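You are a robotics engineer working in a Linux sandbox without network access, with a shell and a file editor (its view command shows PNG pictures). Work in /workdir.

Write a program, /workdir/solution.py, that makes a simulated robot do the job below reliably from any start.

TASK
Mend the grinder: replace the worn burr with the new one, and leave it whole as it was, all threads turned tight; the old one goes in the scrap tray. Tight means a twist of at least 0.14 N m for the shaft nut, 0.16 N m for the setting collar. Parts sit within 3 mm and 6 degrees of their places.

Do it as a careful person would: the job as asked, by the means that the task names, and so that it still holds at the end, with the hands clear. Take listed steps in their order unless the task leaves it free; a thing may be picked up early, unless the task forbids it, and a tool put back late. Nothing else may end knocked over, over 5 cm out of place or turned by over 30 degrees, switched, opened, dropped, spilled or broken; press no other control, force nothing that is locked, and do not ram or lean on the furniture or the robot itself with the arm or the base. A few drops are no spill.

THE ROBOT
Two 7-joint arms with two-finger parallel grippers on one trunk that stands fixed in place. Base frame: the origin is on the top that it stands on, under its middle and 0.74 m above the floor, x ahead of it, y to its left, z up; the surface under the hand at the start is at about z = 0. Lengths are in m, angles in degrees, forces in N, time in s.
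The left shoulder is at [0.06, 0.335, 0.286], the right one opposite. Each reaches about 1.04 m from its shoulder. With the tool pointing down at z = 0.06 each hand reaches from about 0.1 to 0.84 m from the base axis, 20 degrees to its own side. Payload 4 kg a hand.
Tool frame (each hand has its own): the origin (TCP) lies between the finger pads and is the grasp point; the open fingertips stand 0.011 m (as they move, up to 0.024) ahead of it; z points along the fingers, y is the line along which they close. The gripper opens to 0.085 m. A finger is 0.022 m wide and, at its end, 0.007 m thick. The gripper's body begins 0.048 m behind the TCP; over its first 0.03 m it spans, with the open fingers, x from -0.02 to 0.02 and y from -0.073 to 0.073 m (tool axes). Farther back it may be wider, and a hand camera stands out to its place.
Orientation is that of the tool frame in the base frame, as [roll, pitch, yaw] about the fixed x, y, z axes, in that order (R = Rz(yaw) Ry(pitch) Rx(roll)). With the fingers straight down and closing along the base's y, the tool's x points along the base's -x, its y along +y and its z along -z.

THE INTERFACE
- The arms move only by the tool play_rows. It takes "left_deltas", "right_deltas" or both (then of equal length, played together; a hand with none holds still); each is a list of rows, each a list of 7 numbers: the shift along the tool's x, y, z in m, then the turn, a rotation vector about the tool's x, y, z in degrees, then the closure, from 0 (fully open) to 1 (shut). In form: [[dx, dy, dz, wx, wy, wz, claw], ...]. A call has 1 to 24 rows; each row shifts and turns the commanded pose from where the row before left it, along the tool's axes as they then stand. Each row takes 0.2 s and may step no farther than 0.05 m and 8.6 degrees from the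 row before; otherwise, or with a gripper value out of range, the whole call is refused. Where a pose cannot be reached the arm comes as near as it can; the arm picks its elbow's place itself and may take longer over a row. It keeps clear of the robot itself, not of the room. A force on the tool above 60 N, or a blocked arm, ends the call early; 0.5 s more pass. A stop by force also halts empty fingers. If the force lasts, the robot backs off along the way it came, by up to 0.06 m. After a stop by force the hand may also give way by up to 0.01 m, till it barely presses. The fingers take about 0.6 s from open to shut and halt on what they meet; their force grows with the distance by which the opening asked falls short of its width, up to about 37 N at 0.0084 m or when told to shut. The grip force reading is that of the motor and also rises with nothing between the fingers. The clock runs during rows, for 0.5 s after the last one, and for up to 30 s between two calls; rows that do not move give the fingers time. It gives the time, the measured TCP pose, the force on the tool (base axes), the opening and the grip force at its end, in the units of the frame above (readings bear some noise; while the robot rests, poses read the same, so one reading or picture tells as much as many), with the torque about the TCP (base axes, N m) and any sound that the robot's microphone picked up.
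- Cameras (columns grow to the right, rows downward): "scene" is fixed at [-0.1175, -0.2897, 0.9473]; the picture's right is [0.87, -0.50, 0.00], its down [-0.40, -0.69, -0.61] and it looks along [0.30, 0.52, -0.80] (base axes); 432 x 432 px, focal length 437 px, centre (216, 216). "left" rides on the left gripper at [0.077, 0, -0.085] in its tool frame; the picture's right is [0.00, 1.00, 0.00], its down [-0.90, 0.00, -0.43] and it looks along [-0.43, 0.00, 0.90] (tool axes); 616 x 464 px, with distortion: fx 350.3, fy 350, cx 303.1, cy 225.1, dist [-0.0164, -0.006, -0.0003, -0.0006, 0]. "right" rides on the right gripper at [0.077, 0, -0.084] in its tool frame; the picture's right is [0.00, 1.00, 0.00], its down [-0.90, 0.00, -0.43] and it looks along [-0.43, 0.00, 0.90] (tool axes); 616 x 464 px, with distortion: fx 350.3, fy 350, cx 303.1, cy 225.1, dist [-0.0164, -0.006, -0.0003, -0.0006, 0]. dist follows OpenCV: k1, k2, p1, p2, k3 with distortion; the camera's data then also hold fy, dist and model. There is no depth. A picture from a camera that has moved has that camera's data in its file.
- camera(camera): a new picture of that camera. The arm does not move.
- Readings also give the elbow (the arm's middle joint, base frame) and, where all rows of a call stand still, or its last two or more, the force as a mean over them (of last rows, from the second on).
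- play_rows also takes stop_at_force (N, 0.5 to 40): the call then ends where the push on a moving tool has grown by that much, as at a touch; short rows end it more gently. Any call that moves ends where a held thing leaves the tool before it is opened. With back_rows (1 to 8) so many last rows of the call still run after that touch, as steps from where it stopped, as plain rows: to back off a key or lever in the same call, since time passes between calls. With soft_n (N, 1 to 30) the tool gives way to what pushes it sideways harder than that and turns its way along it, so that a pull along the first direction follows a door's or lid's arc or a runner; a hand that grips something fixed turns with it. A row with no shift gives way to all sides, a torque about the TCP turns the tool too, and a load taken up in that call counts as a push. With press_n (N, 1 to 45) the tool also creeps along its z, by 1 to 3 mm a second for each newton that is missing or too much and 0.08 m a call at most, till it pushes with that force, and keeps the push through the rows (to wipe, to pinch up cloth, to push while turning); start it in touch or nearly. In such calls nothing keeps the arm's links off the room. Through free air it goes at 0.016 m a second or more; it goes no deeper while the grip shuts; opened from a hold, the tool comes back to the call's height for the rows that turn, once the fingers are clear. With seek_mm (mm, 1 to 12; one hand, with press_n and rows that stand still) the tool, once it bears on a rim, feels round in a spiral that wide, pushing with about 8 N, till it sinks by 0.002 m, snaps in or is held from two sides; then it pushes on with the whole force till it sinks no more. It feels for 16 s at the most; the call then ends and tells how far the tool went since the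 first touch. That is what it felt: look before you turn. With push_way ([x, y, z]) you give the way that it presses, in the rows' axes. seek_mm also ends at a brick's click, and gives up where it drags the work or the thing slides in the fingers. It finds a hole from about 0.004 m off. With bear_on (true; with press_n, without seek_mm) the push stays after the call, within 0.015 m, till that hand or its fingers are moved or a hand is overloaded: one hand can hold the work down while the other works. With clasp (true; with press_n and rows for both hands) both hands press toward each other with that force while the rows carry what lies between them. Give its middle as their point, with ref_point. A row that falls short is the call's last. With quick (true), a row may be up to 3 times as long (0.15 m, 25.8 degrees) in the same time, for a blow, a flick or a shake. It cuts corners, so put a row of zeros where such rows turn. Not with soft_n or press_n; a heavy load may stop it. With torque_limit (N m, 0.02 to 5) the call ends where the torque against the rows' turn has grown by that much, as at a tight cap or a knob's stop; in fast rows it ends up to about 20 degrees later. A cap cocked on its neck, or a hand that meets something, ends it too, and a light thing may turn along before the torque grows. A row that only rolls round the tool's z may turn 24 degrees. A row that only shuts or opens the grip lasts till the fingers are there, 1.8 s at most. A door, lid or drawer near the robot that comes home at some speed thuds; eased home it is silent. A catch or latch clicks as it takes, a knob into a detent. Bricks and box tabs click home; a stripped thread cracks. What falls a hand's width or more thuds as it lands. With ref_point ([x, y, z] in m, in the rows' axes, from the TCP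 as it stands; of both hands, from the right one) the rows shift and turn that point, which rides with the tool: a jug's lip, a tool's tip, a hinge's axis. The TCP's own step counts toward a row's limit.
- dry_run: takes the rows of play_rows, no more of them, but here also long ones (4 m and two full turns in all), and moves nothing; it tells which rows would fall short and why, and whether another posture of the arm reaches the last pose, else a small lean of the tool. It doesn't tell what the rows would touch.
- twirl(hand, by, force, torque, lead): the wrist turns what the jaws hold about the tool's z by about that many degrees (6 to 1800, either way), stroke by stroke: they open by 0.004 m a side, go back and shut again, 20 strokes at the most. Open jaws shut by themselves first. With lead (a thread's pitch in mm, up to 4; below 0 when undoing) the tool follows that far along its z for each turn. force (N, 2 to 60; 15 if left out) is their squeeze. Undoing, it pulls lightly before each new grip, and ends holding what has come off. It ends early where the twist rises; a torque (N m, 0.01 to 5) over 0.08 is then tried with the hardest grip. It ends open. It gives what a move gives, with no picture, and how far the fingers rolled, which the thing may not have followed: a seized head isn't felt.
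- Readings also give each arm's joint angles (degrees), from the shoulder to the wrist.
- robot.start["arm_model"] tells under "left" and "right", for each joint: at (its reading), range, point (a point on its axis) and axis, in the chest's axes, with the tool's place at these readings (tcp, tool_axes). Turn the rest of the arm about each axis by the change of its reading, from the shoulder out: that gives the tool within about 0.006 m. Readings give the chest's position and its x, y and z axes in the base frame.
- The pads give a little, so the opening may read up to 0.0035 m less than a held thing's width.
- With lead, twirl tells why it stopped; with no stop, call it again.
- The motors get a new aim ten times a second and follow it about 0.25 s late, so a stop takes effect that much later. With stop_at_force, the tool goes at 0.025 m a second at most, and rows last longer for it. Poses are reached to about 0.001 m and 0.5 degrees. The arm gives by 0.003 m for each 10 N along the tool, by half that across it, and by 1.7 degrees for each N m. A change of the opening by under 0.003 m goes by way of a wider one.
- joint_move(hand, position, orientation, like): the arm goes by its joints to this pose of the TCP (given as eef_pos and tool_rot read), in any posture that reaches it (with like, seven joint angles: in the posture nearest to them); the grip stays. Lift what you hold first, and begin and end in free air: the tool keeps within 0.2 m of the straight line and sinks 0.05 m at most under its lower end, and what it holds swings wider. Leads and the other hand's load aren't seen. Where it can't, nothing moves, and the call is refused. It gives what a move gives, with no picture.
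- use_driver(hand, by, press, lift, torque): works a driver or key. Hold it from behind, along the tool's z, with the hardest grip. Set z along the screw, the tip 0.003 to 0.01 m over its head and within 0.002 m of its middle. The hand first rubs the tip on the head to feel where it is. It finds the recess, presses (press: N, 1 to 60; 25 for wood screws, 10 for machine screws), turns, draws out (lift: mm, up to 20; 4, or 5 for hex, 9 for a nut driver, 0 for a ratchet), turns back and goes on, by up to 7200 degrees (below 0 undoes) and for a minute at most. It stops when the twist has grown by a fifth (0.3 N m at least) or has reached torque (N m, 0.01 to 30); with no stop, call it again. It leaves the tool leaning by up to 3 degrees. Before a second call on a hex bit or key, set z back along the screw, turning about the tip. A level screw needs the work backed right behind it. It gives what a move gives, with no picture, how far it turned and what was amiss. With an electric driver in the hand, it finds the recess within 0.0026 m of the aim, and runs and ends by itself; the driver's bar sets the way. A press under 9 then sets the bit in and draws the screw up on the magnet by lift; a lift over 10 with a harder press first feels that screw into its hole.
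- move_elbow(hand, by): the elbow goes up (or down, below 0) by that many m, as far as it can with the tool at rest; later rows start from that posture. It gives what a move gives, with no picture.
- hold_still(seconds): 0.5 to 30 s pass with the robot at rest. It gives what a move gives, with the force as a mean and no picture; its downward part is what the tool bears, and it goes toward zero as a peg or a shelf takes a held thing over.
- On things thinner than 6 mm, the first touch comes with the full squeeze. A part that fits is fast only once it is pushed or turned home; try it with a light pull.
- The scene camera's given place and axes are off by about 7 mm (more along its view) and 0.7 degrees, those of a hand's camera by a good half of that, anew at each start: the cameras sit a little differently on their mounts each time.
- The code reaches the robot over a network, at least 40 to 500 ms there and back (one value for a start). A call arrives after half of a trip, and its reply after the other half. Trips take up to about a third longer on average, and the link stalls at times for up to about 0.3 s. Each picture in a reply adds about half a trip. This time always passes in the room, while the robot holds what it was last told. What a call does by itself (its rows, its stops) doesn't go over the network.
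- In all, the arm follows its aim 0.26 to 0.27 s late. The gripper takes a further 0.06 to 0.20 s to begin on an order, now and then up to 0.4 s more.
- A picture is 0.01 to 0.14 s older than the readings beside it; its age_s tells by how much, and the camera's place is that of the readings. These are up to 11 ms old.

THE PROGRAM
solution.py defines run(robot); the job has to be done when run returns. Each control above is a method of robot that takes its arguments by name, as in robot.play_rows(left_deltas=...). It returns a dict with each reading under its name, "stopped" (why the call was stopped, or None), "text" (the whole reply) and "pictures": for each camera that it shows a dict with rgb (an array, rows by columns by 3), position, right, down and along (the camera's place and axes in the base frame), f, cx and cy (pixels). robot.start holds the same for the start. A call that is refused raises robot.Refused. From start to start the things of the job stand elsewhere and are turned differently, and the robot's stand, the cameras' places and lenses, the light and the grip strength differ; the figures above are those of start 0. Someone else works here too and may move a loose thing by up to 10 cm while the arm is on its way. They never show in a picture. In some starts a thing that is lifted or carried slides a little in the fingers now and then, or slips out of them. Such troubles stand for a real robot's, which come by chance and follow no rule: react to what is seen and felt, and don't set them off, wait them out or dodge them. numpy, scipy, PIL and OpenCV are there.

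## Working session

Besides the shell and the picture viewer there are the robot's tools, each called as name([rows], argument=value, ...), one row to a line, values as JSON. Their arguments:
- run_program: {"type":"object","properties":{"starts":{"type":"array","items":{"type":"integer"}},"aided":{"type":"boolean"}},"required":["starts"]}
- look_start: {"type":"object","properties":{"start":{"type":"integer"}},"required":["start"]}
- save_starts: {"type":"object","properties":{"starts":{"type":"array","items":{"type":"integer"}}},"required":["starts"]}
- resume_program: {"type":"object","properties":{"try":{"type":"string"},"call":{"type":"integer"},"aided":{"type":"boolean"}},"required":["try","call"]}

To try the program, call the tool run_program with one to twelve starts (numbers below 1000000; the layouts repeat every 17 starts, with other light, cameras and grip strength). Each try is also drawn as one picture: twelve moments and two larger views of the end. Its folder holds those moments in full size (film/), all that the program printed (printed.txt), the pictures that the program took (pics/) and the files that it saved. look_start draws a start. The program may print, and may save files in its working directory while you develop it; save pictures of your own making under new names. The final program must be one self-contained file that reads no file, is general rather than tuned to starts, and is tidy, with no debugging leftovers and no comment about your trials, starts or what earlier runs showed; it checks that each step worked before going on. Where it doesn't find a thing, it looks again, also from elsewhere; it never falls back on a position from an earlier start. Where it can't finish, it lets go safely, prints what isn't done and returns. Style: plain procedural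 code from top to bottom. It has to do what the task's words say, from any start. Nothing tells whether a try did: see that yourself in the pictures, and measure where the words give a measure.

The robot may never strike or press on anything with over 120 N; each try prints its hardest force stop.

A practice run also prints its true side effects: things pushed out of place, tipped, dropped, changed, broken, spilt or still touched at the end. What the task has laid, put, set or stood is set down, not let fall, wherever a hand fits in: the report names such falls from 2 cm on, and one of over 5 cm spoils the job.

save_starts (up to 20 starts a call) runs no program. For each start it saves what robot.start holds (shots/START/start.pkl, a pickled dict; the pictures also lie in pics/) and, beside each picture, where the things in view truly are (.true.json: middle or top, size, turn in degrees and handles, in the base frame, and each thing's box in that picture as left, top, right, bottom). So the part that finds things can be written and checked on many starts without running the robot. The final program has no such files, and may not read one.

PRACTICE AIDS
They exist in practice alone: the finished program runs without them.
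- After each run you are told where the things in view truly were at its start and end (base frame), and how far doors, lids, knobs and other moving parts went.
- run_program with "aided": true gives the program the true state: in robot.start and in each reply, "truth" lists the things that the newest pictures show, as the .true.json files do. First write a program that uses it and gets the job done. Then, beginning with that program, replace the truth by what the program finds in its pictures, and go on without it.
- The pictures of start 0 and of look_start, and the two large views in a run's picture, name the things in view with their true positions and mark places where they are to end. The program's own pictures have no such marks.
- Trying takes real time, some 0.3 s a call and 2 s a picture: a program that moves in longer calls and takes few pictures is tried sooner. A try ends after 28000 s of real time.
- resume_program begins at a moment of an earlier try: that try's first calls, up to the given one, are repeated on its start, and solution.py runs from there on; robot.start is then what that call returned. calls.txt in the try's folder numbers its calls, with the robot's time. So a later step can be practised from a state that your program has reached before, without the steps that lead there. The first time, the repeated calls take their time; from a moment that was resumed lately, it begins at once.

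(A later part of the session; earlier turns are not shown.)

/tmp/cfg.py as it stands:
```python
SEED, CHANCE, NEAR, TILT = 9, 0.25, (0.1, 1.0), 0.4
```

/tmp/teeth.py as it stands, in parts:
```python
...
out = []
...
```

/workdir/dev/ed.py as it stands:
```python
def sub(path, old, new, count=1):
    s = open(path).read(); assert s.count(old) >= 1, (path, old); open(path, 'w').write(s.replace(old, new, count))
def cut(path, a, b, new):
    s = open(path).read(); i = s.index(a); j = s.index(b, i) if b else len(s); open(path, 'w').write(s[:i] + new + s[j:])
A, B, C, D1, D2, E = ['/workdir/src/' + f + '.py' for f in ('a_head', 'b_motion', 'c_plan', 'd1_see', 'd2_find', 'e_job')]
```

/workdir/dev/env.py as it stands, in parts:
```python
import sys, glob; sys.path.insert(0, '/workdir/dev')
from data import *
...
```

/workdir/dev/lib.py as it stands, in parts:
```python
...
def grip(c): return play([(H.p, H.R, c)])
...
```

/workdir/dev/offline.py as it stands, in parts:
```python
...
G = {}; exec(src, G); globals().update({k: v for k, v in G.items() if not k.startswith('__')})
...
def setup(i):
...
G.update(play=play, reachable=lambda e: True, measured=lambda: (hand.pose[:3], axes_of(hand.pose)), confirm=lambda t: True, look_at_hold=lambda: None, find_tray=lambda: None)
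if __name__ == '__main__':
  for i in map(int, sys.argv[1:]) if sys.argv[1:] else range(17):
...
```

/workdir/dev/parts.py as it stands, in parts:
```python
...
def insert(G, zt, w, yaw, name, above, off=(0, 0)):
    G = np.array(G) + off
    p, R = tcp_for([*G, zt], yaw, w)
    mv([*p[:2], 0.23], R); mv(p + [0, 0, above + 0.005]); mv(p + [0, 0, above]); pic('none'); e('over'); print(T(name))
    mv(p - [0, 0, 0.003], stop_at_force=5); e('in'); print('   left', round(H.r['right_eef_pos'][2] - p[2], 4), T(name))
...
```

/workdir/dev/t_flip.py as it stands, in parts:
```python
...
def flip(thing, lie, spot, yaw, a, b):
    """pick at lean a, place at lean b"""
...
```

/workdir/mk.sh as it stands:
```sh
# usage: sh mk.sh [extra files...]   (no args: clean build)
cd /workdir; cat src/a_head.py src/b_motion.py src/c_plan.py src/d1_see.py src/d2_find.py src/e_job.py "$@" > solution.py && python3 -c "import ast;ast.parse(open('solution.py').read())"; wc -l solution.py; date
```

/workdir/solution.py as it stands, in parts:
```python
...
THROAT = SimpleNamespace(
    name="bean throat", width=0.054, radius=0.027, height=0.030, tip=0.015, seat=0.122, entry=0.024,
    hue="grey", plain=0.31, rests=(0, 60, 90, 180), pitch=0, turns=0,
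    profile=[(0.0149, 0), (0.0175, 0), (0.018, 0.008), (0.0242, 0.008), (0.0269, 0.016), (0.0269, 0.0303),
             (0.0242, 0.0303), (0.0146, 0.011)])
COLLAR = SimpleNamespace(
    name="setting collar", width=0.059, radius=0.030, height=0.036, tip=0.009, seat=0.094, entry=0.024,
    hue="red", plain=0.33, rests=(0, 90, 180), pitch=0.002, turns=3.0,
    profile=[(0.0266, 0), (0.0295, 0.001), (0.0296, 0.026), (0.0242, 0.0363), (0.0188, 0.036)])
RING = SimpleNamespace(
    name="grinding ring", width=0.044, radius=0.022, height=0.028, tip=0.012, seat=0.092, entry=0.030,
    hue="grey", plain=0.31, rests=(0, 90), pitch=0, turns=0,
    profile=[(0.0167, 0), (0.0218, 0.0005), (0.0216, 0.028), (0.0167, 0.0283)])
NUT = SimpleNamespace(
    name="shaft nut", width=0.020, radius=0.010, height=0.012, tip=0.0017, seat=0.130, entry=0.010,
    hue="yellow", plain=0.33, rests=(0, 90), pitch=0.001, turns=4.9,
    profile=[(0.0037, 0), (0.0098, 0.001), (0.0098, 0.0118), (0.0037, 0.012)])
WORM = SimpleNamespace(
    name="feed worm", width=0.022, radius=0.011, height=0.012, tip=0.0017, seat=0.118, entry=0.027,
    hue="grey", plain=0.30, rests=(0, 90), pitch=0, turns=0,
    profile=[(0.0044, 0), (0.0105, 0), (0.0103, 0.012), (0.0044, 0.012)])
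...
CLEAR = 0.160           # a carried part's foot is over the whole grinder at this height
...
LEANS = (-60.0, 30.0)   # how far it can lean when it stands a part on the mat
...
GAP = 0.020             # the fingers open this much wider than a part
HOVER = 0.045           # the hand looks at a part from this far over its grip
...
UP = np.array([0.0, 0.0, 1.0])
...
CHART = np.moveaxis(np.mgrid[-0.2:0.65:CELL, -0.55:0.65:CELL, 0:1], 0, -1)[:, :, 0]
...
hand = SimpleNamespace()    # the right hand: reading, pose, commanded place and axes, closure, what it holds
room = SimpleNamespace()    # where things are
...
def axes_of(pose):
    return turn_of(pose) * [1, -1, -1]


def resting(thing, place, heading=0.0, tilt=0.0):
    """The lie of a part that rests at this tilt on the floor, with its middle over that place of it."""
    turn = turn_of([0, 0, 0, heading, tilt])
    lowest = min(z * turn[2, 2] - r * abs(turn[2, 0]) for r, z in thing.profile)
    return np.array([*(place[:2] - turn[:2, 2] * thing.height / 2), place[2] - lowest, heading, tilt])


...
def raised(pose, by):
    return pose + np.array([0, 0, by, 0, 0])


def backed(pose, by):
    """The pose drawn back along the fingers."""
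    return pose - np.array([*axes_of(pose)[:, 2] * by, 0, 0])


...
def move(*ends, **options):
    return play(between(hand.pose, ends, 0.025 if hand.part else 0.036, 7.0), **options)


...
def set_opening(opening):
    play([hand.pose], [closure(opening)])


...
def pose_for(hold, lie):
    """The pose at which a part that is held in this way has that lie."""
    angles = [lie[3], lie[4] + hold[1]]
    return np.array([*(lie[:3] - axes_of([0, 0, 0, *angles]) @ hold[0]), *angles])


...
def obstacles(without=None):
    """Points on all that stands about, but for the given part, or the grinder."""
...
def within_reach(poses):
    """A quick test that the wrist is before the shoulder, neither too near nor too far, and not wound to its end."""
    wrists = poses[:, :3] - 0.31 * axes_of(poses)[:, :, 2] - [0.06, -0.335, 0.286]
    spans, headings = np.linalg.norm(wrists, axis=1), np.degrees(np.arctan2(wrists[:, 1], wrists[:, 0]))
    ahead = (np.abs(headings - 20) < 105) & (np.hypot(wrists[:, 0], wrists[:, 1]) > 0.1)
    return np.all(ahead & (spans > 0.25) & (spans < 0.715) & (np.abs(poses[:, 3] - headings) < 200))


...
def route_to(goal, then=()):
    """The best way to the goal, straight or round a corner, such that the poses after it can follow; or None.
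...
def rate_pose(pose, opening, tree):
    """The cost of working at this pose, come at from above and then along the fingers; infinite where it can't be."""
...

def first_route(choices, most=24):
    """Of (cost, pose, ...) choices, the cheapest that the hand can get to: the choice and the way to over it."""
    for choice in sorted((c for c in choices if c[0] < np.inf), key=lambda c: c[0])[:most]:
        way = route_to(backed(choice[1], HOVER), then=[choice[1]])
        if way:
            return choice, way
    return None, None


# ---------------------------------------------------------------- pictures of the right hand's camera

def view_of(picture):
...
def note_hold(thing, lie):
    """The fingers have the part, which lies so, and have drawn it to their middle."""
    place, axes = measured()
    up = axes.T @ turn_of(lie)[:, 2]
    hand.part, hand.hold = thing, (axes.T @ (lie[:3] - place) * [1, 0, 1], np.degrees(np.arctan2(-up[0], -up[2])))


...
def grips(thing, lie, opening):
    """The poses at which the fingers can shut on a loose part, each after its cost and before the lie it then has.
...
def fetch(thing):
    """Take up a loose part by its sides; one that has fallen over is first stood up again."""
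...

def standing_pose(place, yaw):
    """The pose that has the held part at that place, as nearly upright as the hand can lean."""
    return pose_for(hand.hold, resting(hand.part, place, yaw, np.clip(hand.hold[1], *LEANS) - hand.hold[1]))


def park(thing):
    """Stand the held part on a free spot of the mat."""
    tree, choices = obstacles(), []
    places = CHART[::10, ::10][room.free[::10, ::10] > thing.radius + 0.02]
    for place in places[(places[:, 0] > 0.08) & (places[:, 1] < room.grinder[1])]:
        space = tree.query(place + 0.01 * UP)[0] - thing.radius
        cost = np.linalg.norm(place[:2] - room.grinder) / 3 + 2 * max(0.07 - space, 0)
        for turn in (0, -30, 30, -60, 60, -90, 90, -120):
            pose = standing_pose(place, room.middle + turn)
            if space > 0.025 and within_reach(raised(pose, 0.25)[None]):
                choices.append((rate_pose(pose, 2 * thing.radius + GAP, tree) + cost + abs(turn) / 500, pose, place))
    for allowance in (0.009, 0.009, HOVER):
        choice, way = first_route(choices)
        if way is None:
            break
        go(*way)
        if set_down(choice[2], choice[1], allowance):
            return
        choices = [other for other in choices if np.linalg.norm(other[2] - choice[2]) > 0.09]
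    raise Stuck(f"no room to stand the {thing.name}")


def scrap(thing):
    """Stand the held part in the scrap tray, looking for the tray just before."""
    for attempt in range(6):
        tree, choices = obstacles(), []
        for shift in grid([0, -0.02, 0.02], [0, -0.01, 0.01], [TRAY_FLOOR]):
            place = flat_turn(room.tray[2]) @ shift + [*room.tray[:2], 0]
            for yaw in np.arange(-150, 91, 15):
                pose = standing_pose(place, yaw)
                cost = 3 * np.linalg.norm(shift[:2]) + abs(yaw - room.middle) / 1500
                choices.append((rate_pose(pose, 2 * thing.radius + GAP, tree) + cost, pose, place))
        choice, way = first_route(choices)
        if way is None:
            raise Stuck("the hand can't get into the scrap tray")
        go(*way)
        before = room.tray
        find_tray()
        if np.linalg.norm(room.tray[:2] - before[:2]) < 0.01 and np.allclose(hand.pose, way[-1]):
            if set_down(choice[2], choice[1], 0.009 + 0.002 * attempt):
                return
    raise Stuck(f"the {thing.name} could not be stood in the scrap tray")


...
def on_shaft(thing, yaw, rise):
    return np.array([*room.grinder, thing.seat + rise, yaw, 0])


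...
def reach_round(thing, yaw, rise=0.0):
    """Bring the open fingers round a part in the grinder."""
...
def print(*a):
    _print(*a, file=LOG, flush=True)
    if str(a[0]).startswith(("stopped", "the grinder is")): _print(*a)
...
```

View /workdir/runs/043_start551/film.png

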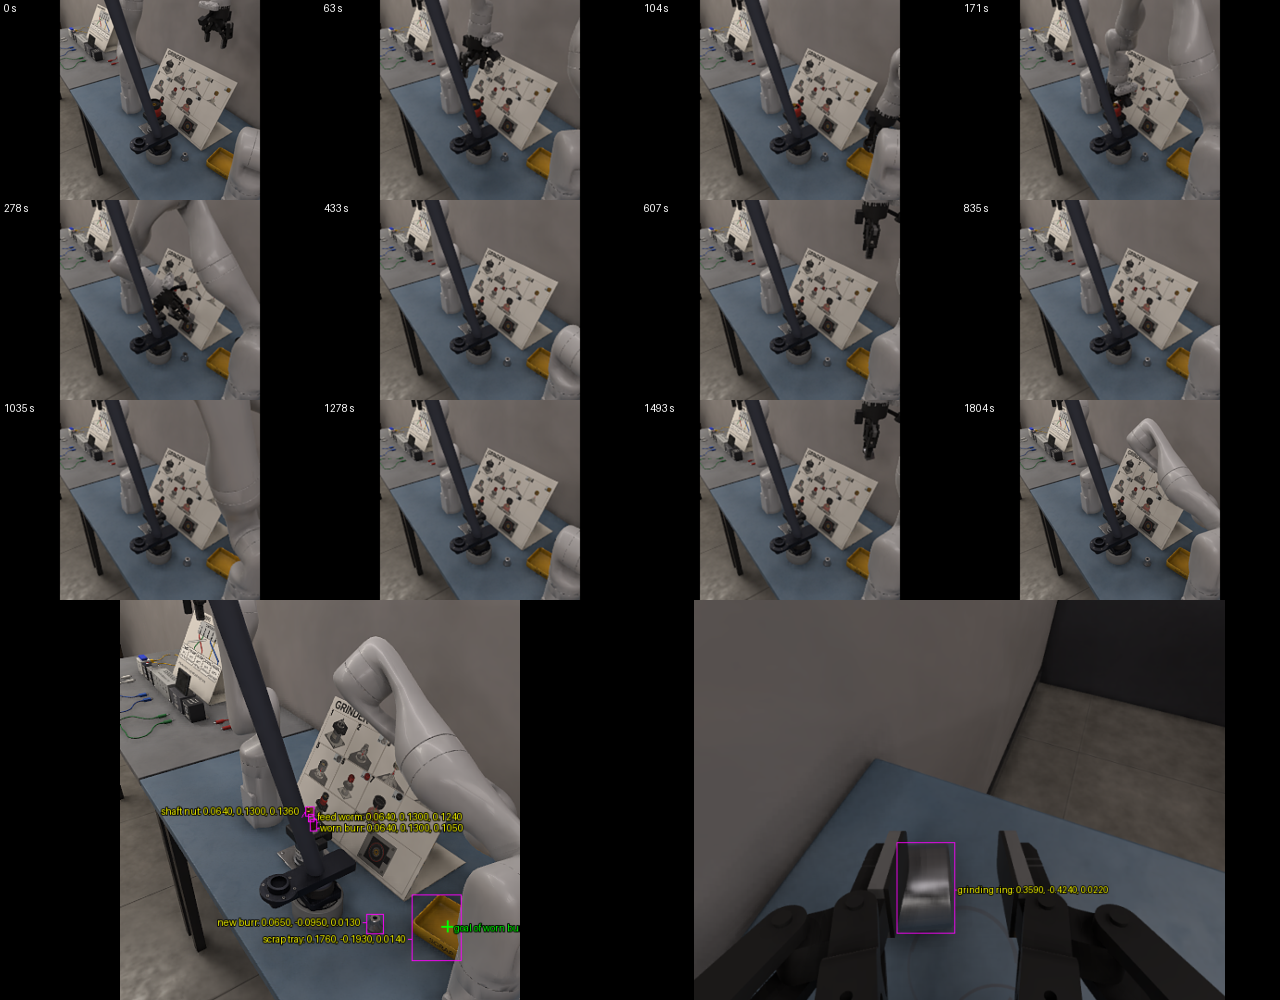

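```bash
cd /workdir && grep -E ">> examine|>> pick_up|>> set_down|STUCK|DROP|set_down/feel|pick_up/feel" runs/043_start551/log.txt | cut -c1-210 | sed -n '8,26p'; grep -E ">> examine|>> pick_up|>> set_down|STUCK|DROP" runs/043_start551/log.txt | cut -c1-150 | tail -14; tail -3 runs/043_start551/log.txt | cut -c1-200
```

```text
    >> pick_up 1.0 [ 0.0216 -0.      0.0131] 100.0 
151 fetch/park/set_down/feel_down 2 3 t 356.7 [0.1968, -0.3988, 0.0444] [179.7, 30.2, -37.7] F [0.2, 0.7, -0.7] T -0.01 w 0.0434 stopped in row 2 (right hand): the force on the tool changed by as much as was as
    >> set_down 1.0   
    >> examine 0.43 [0.2017, -0.4055, 0.0218, 141.9206, 90.0]
169 take_again/fetch/pick_up/feel_down 1 4 t 386.4 [0.19, -0.3977, 0.0394] [179.8, 20.0, -38.4] F [0.3, 0.5, -0.3] T 0.01 w 0.0644   [('g ring', [0.191, -0.397, 0.022], 52.0, 90)] q [-4, 36, 39, 144, -39, 34, 4
    >> pick_up 1.0 [0.0193 0.     0.0102] 109.9 
180 fetch/park/set_down/feel_down 2 3 t 401.5 [0.2012, -0.4013, 0.0396] [180.0, 29.9, -37.5] F [-0.3, 0.1, -2.6] T 0.0 w 0.0435 stopped in row 2 (right hand): the force on the tool changed by as much as was ask
    >> set_down 1.0   
    >> examine 0.43 [0.2089, -0.4044, 0.0218, 142.0011, 90.0]
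199 take_again/fetch/pick_up/feel_down 1 4 t 432.3 [0.1972, -0.3949, 0.0383] [-180.0, 19.7, -38.2] F [-0.2, -0.6, -0.2] T -0.03 w 0.0638   [('g ring', [0.198, -0.396, 0.022], 53.0, 90)] q [-2, 37, 40, 143, -41,
    >> pick_up 1.0 [ 0.0191 -0.      0.01  ] 109.9 
208 fetch/park/set_down/feel_down 2 3 t 445.3 [0.2005, -0.4013, 0.0397] [179.8, 30.0, -37.8] F [-0.6, 0.0, -2.2] T 0.0 w 0.0433 stopped in row 2 (right hand): the force on the tool changed by as much as was ask
    >> set_down 1.0   
    >> examine 0.45 [0.2056, -0.4066, 0.0218, 141.8991, 90.0]
226 take_again/fetch/pick_up/feel_down 1 4 t 475.6 [0.1944, -0.3983, 0.0363] [179.8, 20.0, -38.3] F [-0.4, 0.6, 0.1] T 0.01 w 0.0643   [('g ring', [0.195, -0.398, 0.022], 52.0, 90)] q [0, 39, 44, 143, -43, 37, 
    >> pick_up 1.0 [ 0.0199 -0.      0.0103] 110.0 
237 fetch/park/set_down/feel_down 2 3 t 490.6 [0.2016, -0.4004, 0.0391] [-180.0, 29.9, -37.4] F [0.0, 0.3, -0.2] T 0.01 w 0.0432 stopped in row 2 (right hand): the force on the tool changed by as much as was as
    >> set_down 1.0   
    >> examine 0.44 [0.2095, -0.407, 0.0218, 142.284, 90.0]
    >> pick_up 1.0 [0.0192 0.     0.0102] 110.1 
    >> set_down 1.0   
    >> examine 0.44 [0.2061, -0.4071, 0.0218, 142.2892, 90.0]
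    >> pick_up 1.0 [0.0199 0.     0.0101] 110.2 
    >> set_down 1.0   
    >> examine 0.42 [0.2097, -0.4052, 0.0218, 142.5328, 90.0]
    >> pick_up 1.0 [0.019  0.     0.0093] 110.0 
    >> set_down 1.0   
    >> examine 0.29 [0.2051, -0.3884, 0.0218, -127.8982, 90.0]
    >> examine 0.18 [0.2052, -0.3888, 0.0218, -130.8961, 90.0]
    >> pick_up 1.0 [-0.0208  0.      0.0298] -60.0 
STUCK the hand was stopped on its way (fell short)
STUCK no room to stand the grinding ring
STUCK no room to stand the grinding ring
stopped: no room to stand the grinding ring
not done: take off the grinding ring, take off the shaft nut, take off the feed worm, take off the worn burr, put on the new burr, put on the feed worm, put on the shaft nut, put on the grinding ring,
end t 1803.8 calls 937 strokes -91.5 16.5 axis [0.06382979 0.12984573]
```

```bash
cd /workdir && cp -r src old/src_v5 && cat > /tmp/e2.py <<'EOF'
import sys; sys.path.insert(0, '/workdir/dev')
from ed import *
cut(E, 'def standing_pose(', '    for allowance in (0.009', '''def standing_poses(place, yaws):
    """The poses that have the held part at that place, as nearly upright as the hand can lean, each after its cost."""
    for lean in {np.clip(hand.hold[1], *LEANS), np.clip(hand.hold[1], LEANS[0] / 2, LEANS[1])}:
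        for yaw in yaws:
            tilt = lean - hand.hold[1]
            yield abs(tilt) / 150, pose_for(hand.hold, resting(hand.part, place, yaw, tilt))


def next_grip_cost(pose, place):
    """If the held part is left on its side there, the cost of the best grip from which to stand it up."""
    tilt = pose[4] - hand.hold[1]
    lie = resting(hand.part, place, pose[3] + 180 * (tilt < 0), abs(tilt))
    return min([1, *(grip[0] for grip in grips(hand.part, lie, 2 * hand.part.radius + GAP))]) if abs(tilt) > 50 else 0


def park(thing):
    """Stand the held part on a free spot of the mat."""
    tree, choices = obstacles(), []
    places = CHART[::10, ::10][room.free[::10, ::10] > thing.radius + 0.02]
    for place in places[(places[:, 0] > 0.08) & (places[:, 1] < room.grinder[1])]:
        space = tree.query(place + 0.01 * UP)[0] - thing.radius
        for cost, pose in standing_poses(place, room.middle + np.arange(-120, 91, 30)):
            cost += np.linalg.norm(place[:2] - room.grinder) / 3 + 2 * max(0.07 - space, 0)
            cost += abs(pose[3] - room.middle) / 500
            if space > 0.025 and within_reach(raised(pose, 0.25)[None]):
                choices.append((cost + rate_pose(pose, 2 * thing.radius + GAP, tree), pose, place))
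    choices.sort(key=lambda choice: choice[0])
    if abs(hand.hold[1] - np.clip(hand.hold[1], *LEANS)) > 50:
        choices = [(cost + next_grip_cost(pose, place), pose, place) for cost, pose, place in choices[:200:4]]
''')
sub(E, '''            for yaw in np.arange(-150, 91, 15):
                pose = standing_pose(place, yaw)
                cost = 3 * np.linalg.norm(shift[:2]) + abs(yaw - room.middle) / 1500
''', '''            for cost, pose in standing_poses(place, np.arange(-150, 91, 15)):
                cost += 3 * np.linalg.norm(shift[:2]) + abs(pose[3] - room.middle) / 1500
''')
EOF
python3 /tmp/e2.py && sh mk.sh && awk 'length > 120' solution.py; cat > /tmp/flip.py <<'EOF'
import sys, os; sys.path.insert(0, '/workdir/dev'); os.chdir('/workdir')
txt = open('dev/offline.py').read().split("if __name__ == '__main__':")[0].replace("'src/'", repr(sys.argv[1] + '/'))
exec(txt)
from multiprocessing import Pool
STATE = {}
def fake_search(th): room.loose[th.name] = th, STATE['lie']; STATE['n'] += 1
_set_down = G['set_down']
def fake_set_down(place, pose, allowance):
    th = hand.part; tilt = (pose[4] - hand.hold[1] + 180) % 360 - 180
    rest = min(th.rests, key=lambda t: abs(t - abs(tilt)) - (10 if t == 0 else 0)) if th is not RING else min((0, 90, 180), key=lambda t: abs(t - abs(tilt)) - (10 if t == 0 else 0))
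    STATE['lie'] = resting(th, place, pose[3] + 180 * (tilt < 0), rest)
    if th in (NUT, WORM) and rest == 180: STATE['lie'] = resting(th, place)
    return _set_down(place, pose, allowance)
G['search'] = fake_search; G['set_down'] = fake_set_down
def one(i):
    try: setup(i)
    except KeyError: return []
    rng = np.random.default_rng(i); out = []
    for th in (THROAT, COLLAR, RING):
        G['CUR'] = th; reach_round(th, room.middle); set_opening(0); note_hold(th, on_shaft(th, 0, 0)); move(raised(hand.pose, (CLEAR - th.seat))); park(th)
    keep = dict(room.loose); pose = hand.pose
    for th, tilt in ((RING, 90), (RING, 180), (COLLAR, 90), (THROAT, 90)):
        room.loose = dict(keep); place = room.loose.pop(th.name)[1][:3] * [1, 1, 0]; hand.part = None; hand.pose = raised(pose, 0.05); hand.axes = axes_of(hand.pose)
        G['CUR'] = th; STATE.update(n=0, lie=resting(th, place, rng.uniform(-180, 180), tilt)); t0 = time.time()
        try: fetch(th); out.append(STATE['n'])
        except Stuck as e: out.append(str(e)[:7])
        out[-1] = '%s(%.0fs)' % (out[-1], time.time() - t0)
    return i, out
if __name__ == '__main__':
    with Pool(2) as P:
        for r in P.imap(one, map(int, sys.argv[2:])): print(r, flush=True)
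EOF
export OMP_NUM_THREADS=1 OPENBLAS_NUM_THREADS=1; (timeout 280 python3 /tmp/flip.py old/src_v5 7 8 4 5 0 2; echo; timeout 280 python3 /tmp/flip.py src 7 8 4 5 0 2) 2>&1 | tail -30
```

```text
1289 solution.py
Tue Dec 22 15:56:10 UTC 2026
(7, ['no room(4s)', 'the gri(4s)', '2(5s)', '2(1s)'])
(8, ['2(1s)', '3(2s)', '2(1s)', '2(2s)'])
(4, ['the gri(6s)', '4(2s)', '2(1s)', '3(2s)'])
(5, ['2(1s)', '3(2s)', '2(1s)', '2(0s)'])
(0, ['2(1s)', '3(1s)', '2(1s)', 'the bea(8s)'])
(2, ['2(1s)', '3(2s)', '2(1s)', '2(1s)'])

(7, ['no room(4s)', '3(4s)', '2(5s)', '2(1s)'])
(8, ['2(1s)', 'no room(10s)', '2(1s)', '2(2s)'])
(4, ['3(5s)', '3(6s)', '2(1s)', '3(6s)'])
(5, ['2(1s)', '3(6s)', '2(1s)', '2(1s)'])
(0, ['2(1s)', '3(7s)', '2(1s)', 'the bea(9s)'])
(2, ['2(2s)', '3(7s)', '2(1s)', '2(1s)'])
```

```bash
cd /workdir && cat > /tmp/flip2.py <<'EOF'
import sys
src_dir = sys.argv[1]
exec(open('/tmp/flip.py').read().split("if __name__ == '__main__':\n    with")[0])
_fr = G['first_route']
def fr(choices, most=24):
    choices = list(choices); r = _fr(choices, most)
    if STATE and hand.part is not None or STATE:
        fin = sorted((c for c in choices if c[0] < np.inf), key=lambda c: c[0])
        print('   ', 'park' if hand.part else 'grip', 'hold', hand.part and round(hand.hold[1]), 'lie', STATE['lie'].round(2).tolist(), 'finite', len(fin), 'best', fin and (round(fin[0][0], 2), fin[0][1].round(2).tolist()), '->', r[0] and (round(r[0][0], 2), r[0][1].round(2).tolist()))
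    return r
G['first_route'] = fr
for i in sys.argv[2:]:
    STATE.clear(); print(one(int(i)), room.grinder, room.wall, room.tray, {k: v[1][:2].round(2).tolist() for k, v in room.loose.items()})
EOF
python3 /tmp/flip2.py src 7 8 0 2>&1 | sed 's/np.float64//g' | cut -c1-200 | awk '!s[$0]++' | head -70
```

```text
    park hold 10 lie [0.3, -0.15, 0.0, -37.5, 0.0] finite 164 best ((0.17), [0.3, -0.33, 0.03, -37.5, 10.0]) -> ((0.17), [0.3, -0.33, 0.03, -37.5, 10.0])
    park hold 10 lie [0.3, -0.33, 0.0, -37.5, 0.0] finite 130 best ((0.19), [0.23, -0.43, 0.04, -37.5, 10.0]) -> ((0.19), [0.23, -0.43, 0.04, -37.5, 10.0])
    grip hold None lie [0.22, -0.43, 0.02, 45.03, 90.0] finite 57 best ((0.22), [0.24, -0.41, 0.04, 45.03, 20.0]) -> ((0.22), [0.24, -0.41, 0.04, 45.03, 20.0])
    park hold -70 lie [0.22, -0.43, 0.02, 45.03, 90.0] finite 158 best ((0.34), [0.39, -0.27, 0.04, -37.5, -60.0]) -> None
    grip hold None lie [0.22, -0.43, 0.03, 143.0, 180.0] finite 59 best ((0.58), [0.23, -0.43, 0.03, -37.0, 30.0]) -> ((0.58), [0.23, -0.43, 0.03, -37.0, 30.0])
    park hold -150 lie [0.22, -0.43, 0.03, 143.0, 180.0] finite 39 best ((1.16), [0.25, -0.43, 0.03, -97.5, -60.0]) -> ((1.16), [0.25, -0.43, 0.03, -97.5, -60.0])
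    grip hold None lie [0.25, -0.44, 0.02, -97.5, 90.0] finite 65 best ((0.17), [0.25, -0.47, 0.04, -97.5, 30.0]) -> ((0.17), [0.25, -0.47, 0.04, -97.5, 30.0])
    park hold -60 lie [0.25, -0.44, 0.02, -97.5, 90.0] finite 151 best ((0.28), [0.39, -0.27, 0.03, -37.5, -60.0]) -> ((0.28), [0.39, -0.27, 0.03, -37.5, -60.0])
    grip hold None lie [0.4, -0.28, 0.0, -37.5, 0.0] finite 16 best ((0.09), [0.4, -0.28, 0.04, -172.5, 10.0]) -> ((0.09), [0.4, -0.28, 0.04, -172.5, 10.0])
    grip hold None lie [0.3, -0.34, 0.03, 99.25, 90.0] finite 66 best ((0.22), [0.3, -0.31, 0.04, 99.25, 30.0]) -> ((0.22), [0.3, -0.31, 0.04, 99.25, 30.0])
    park hold -60 lie [0.3, -0.34, 0.03, 99.25, 90.0] finite 133 best ((0.17), [0.37, -0.27, 0.03, -37.5, -60.0]) -> ((0.36), [0.37, -0.31, 0.03, 52.5, -60.0])
    grip hold None lie [0.38, -0.3, 0.0, 52.5, 0.0] finite 43 best ((0.07), [0.37, -0.3, 0.03, -142.5, 10.0]) -> ((0.12), [0.37, -0.3, 0.03, 142.5, 10.0])
    grip hold None lie [0.3, -0.14, 0.03, -98.93, 90.0] finite 50 best ((0.24), [0.3, -0.16, 0.04, -98.93, 10.0]) -> ((0.24), [0.3, -0.16, 0.04, -98.93, 10.0])
    park hold -80 lie [0.3, -0.14, 0.03, -98.93, 90.0] finite 96 best ((0.41), [0.37, -0.42, 0.04, -67.5, -60.0]) -> ((0.41), [0.37, -0.42, 0.04, -67.5, -60.0])
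    grip hold None lie [0.38, -0.43, 0.0, -67.5, 0.0] finite 54 best ((0.07), [0.37, -0.43, 0.04, -142.5, 10.0]) -> ((0.07), [0.37, -0.43, 0.04, -142.5, 10.0])
(7, ['no room(4s)', '3(5s)', '2(5s)', '2(1s)']) [0.064 0.13 ] 0.444 [  0.176  -0.193 -77.   ] {'new burr': [0.07, -0.07], 'setting collar': [0.3, -0.33], 'grinding ring': [0.22, -0.43]}
    park hold 10 lie [0.32, -0.1, 0.0, -75.0, 0.0] finite 134 best ((0.17), [0.3, -0.23, 0.03, -75.0, 10.0]) -> ((0.17), [0.3, -0.23, 0.03, -75.0, 10.0])
    park hold 10 lie [0.3, -0.23, 0.0, -75.0, 0.0] finite 133 best ((0.17), [0.3, -0.0, 0.04, -75.0, 10.0]) -> ((0.17), [0.3, -0.0, 0.04, -75.0, 10.0])
    grip hold None lie [0.29, 0.01, 0.02, -62.29, 90.0] finite 74 best ((0.18), [0.31, -0.01, 0.04, -62.29, 20.0]) -> ((0.18), [0.31, -0.01, 0.04, -62.29, 20.0])
    park hold -70 lie [0.29, 0.01, 0.02, -62.29, 90.0] finite 273 best ((0.23), [0.17, -0.24, 0.04, -75.0, -60.0]) -> ((0.23), [0.17, -0.24, 0.04, -75.0, -60.0])
    grip hold None lie [0.18, -0.25, 0.0, -75.0, 0.0] finite 44 best ((0.16), [0.18, -0.25, 0.04, -30.0, 30.0]) -> ((0.16), [0.18, -0.25, 0.04, -30.0, 30.0])
    grip hold None lie [0.3, -0.0, 0.03, 175.42, 180.0] finite 72 best ((0.62), [0.3, -0.01, 0.03, -79.58, 20.0]) -> ((0.62), [0.3, -0.01, 0.03, -79.58, 20.0])
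    park hold -160 lie [0.3, -0.0, 0.03, 175.42, 180.0] finite 50 best ((1.11), [0.2, -0.33, 0.03, -75.0, -60.0]) -> ((1.11), [0.2, -0.33, 0.03, -75.0, -60.0])
    grip hold None lie [0.2, -0.34, 0.02, -75.0, 90.0] finite 44 best ((0.13), [0.2, -0.37, 0.04, -75.0, 30.0]) -> ((0.13), [0.2, -0.37, 0.04, -75.0, 30.0])
    park hold -60 lie [0.2, -0.34, 0.02, -75.0, 90.0] finite 269 best ((0.17), [0.17, -0.24, 0.03, -75.0, -60.0]) -> None
    grip hold None lie [0.29, -0.21, 0.03, -65.26, 90.0] finite 92 best ((0.14), [0.3, -0.23, 0.04, -65.26, 30.0]) -> ((0.14), [0.3, -0.23, 0.04, -65.26, 30.0])
    park hold -60 lie [0.29, -0.21, 0.03, -65.26, 90.0] finite 304 best ((0.17), [0.25, -0.24, 0.03, -75.0, -60.0]) -> ((0.17), [0.25, -0.24, 0.03, -75.0, -60.0])
    grip hold None lie [0.25, -0.25, 0.0, -75.0, 0.0] finite 61 best ((0.03), [0.25, -0.25, 0.03, -30.0, 10.0]) -> ((0.03), [0.25, -0.25, 0.03, -30.0, 10.0])
    grip hold None lie [0.33, -0.11, 0.03, 103.88, 90.0] finite 101 best ((0.32), [0.32, -0.09, 0.04, 103.88, 10.0]) -> ((0.32), [0.32, -0.09, 0.04, 103.88, 10.0])
    park hold -80 lie [0.33, -0.11, 0.03, 103.88, 90.0] finite 286 best ((0.31), [0.17, -0.24, 0.04, -75.0, -60.0]) -> ((0.31), [0.17, -0.24, 0.04, -75.0, -60.0])
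(8, ['2(1s)', 'no room(11s)', '2(1s)', '2(2s)']) [0.064 0.23 ] 0.444 [ 1.70e-01 -7.90e-02 -1.14e+02] {'new burr': [0.02, 0.13], 'setting collar': [0.3, -0.23], 'grinding ring': [0.3, 0.0]}
    park hold 10 lie [0.15, 0.07, 0.0, -37.5, 0.0] finite 806 best ((0.09), [0.35, 0.02, 0.03, -37.5, 10.0]) -> ((0.09), [0.35, 0.02, 0.03, -37.5, 10.0])
    park hold 10 lie [0.35, 0.03, 0.0, -37.5, 0.0] finite 790 best ((0.1), [0.25, 0.07, 0.04, -37.5, 10.0]) -> ((0.1), [0.25, 0.07, 0.04, -37.5, 10.0])
    grip hold None lie [0.24, 0.06, 0.02, 49.31, 90.0] finite 124 best ((0.32), [0.26, 0.08, 0.04, 49.31, 0.0]) -> ((0.32), [0.26, 0.08, 0.04, 49.31, 0.0])
    park hold -90 lie [0.24, 0.06, 0.02, 49.31, 90.0] finite 1293 best ((0.33), [0.44, -0.04, 0.04, -37.5, -60.0]) -> ((0.33), [0.44, -0.04, 0.04, -37.5, -60.0])
    grip hold None lie [0.45, -0.05, 0.0, -37.5, 0.0] finite 107 best ((0.03), [0.45, -0.05, 0.04, -82.5, 10.0]) -> ((0.03), [0.45, -0.05, 0.04, -82.5, 10.0])
    grip hold None lie [0.25, 0.07, 0.03, -82.88, 180.0] finite 123 best ((0.6), [0.25, 0.07, 0.03, -67.88, 30.0]) -> ((0.6), [0.25, 0.07, 0.03, -67.88, 30.0])
    park hold -150 lie [0.25, 0.07, 0.03, -82.88, 180.0] finite 50 best ((0.9), [0.26, -0.24, 0.03, -37.5, -60.0]) -> ((0.9), [0.26, -0.24, 0.03, -37.5, -60.0])
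    grip hold None lie [0.26, -0.24, 0.02, -37.5, 90.0] finite 89 best ((0.13), [0.29, -0.26, 0.04, -37.5, 30.0]) -> ((0.13), [0.29, -0.26, 0.04, -37.5, 30.0])
    park hold -60 lie [0.26, -0.24, 0.02, -37.5, 90.0] finite 1268 best ((0.14), [0.36, -0.12, 0.03, -37.5, -60.0]) -> ((0.14), [0.36, -0.12, 0.03, -37.5, -60.0])
    grip hold None lie [0.38, -0.13, 0.0, -37.5, 0.0] finite 144 best ((0.0), [0.38, -0.13, 0.04, -37.5, 10.0]) -> ((0.0), [0.38, -0.13, 0.04, -37.5, 10.0])
    grip hold None lie [0.37, 0.03, 0.03, -165.25, 90.0] finite 128 best ((0.27), [0.34, 0.02, 0.04, 14.75, -60.0]) -> ((0.27), [0.34, 0.02, 0.04, 14.75, -60.0])
    park hold 30 lie [0.37, 0.03, 0.03, -165.25, 90.0] finite 575 best ((0.13), [0.33, -0.0, 0.03, -37.5, 30.0]) -> ((0.13), [0.33, -0.0, 0.03, -37.5, 30.0])
    grip hold None lie [0.32, 0.0, 0.0, -37.5, 0.0] finite 143 best ((0.0), [0.33, -0.0, 0.03, -37.5, 10.0]) -> ((0.0), [0.33, -0.0, 0.03, -37.5, 10.0])
    grip hold None lie [0.16, 0.08, 0.03, -174.05, 90.0] finite 112 best ((0.4), [0.13, 0.07, 0.04, 5.95, -15.0]) -> ((0.4), [0.13, 0.07, 0.04, 5.95, -15.0])
    park hold 75 lie [0.16, 0.08, 0.03, -174.05, 90.0] finite 587 best ((0.39), [0.15, 0.1, 0.04, -37.5, 30.0]) -> ((0.39), [0.15, 0.1, 0.04, -37.5, 30.0])
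    grip hold None lie [0.16, 0.09, 0.02, 142.5, 60.0] finite 101 best ((0.31), [0.14, 0.1, 0.05, -37.5, 10.0]) -> ((0.31), [0.14, 0.1, 0.05, -37.5, 10.0])
    park hold 70 lie [0.16, 0.09, 0.02, 142.5, 60.0] finite 587 best ((0.35), [0.15, 0.1, 0.05, -37.5, 30.0]) -> ((0.35), [0.15, 0.1, 0.05, -37.5, 30.0])
(0, ['2(1s)', '3(7s)', '2(1s)', 'the bea(8s)']) [0.164 0.23 ] 0.544 [ 1.97e-01 -7.20e-02 -8.70e+01] {'new burr': [0.04, 0.11], 'setting collar': [0.35, 0.03], 'grinding ring': [0.25, 0.07]}
```

```bash
cd /workdir && cat > /tmp/e3.py <<'EOF'
import sys; sys.path.insert(0, '/workdir/dev')
from ed import *
cut(C, 'def first_route(', None, '''def first_route(choices, most=24):
    """Of (cost, pose, ...) choices, the cheapest that the hand can get to: the choice and the way to over it."""
    failed = []
    for choice in sorted((c for c in choices if c[0] < np.inf), key=lambda c: c[0]):
        if len(failed) < most and not any(all(abs(choice[1] - pose) < [0.04, 0.04, 0.04, 9, 9]) for pose in failed):
            way = route_to(backed(choice[1], HOVER), then=[choice[1]])
            if way:
                return choice, way
            failed.append(choice[1])
    return None, None
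''')
cut(E, 'def next_grip_cost(', 'def park(', '''def next_grip_cost(pose, place):
    """The cost of the best grip on the held part, once it is left lying there, from which to stand it up."""
    tilt = pose[4] - hand.hold[1]
    lie = resting(hand.part, place, pose[3] + 180 * (tilt < 0), max(abs(tilt), hand.part.rests[1]))
    return min([1, *(grip[0] for grip in grips(hand.part, lie, 2 * hand.part.radius + GAP))])


''')
sub(E, 'np.clip(hand.hold[1], *LEANS)) > 50:', 'np.clip(hand.hold[1], *LEANS)) > 35:')
EOF
python3 /tmp/e3.py && sh mk.sh && awk 'length > 120' solution.py; export OMP_NUM_THREADS=1 OPENBLAS_NUM_THREADS=1; timeout 560 python3 /tmp/flip.py src 7 8 4 5 0 2 1 3 6 9 10 11 12 13 14 15 16 2>&1 | tail -30
```

```text
1292 solution.py
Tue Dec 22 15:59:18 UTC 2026
(7, ['2(2s)', '3(4s)', '2(3s)', '2(1s)'])
(8, ['2(1s)', '3(7s)', '2(1s)', '2(2s)'])
(4, ['3(5s)', '3(7s)', '2(1s)', '3(6s)'])
(5, ['2(1s)', '3(6s)', '2(1s)', '2(1s)'])
(0, ['2(1s)', '3(7s)', '2(1s)', '3(7s)'])
(2, ['2(2s)', '3(6s)', '2(1s)', '2(1s)'])
(1, ['2(1s)', '3(7s)', '2(1s)', '2(1s)'])
(3, ['2(1s)', '3(6s)', '2(1s)', '2(1s)'])
(6, ['2(1s)', '3(7s)', '2(1s)', '2(2s)'])
(9, ['2(2s)', '3(6s)', '2(1s)', '2(1s)'])
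(10, ['2(1s)', '3(7s)', '2(1s)', '2(1s)'])
[]
(12, ['2(1s)', '3(7s)', '2(1s)', '2(1s)'])
(13, ['2(5s)', '3(6s)', '2(1s)', '2(1s)'])
(14, ['3(5s)', '3(6s)', '2(4s)', '3(6s)'])
(15, ['2(1s)', '3(7s)', '2(1s)', '3(6s)'])
(16, ['2(1s)', '3(7s)', '2(1s)', '2(1s)'])
```

```bash
cd /workdir && echo "SEED, CHANCE, NEAR, TILT = 10, 0.25, (0.1, 1.0), 0.7" > /tmp/cfg.py && sh mk.sh dev/wrap.py /tmp/cfg.py dev/inject.py
```

```text
1380 solution.py
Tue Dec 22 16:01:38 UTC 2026
```

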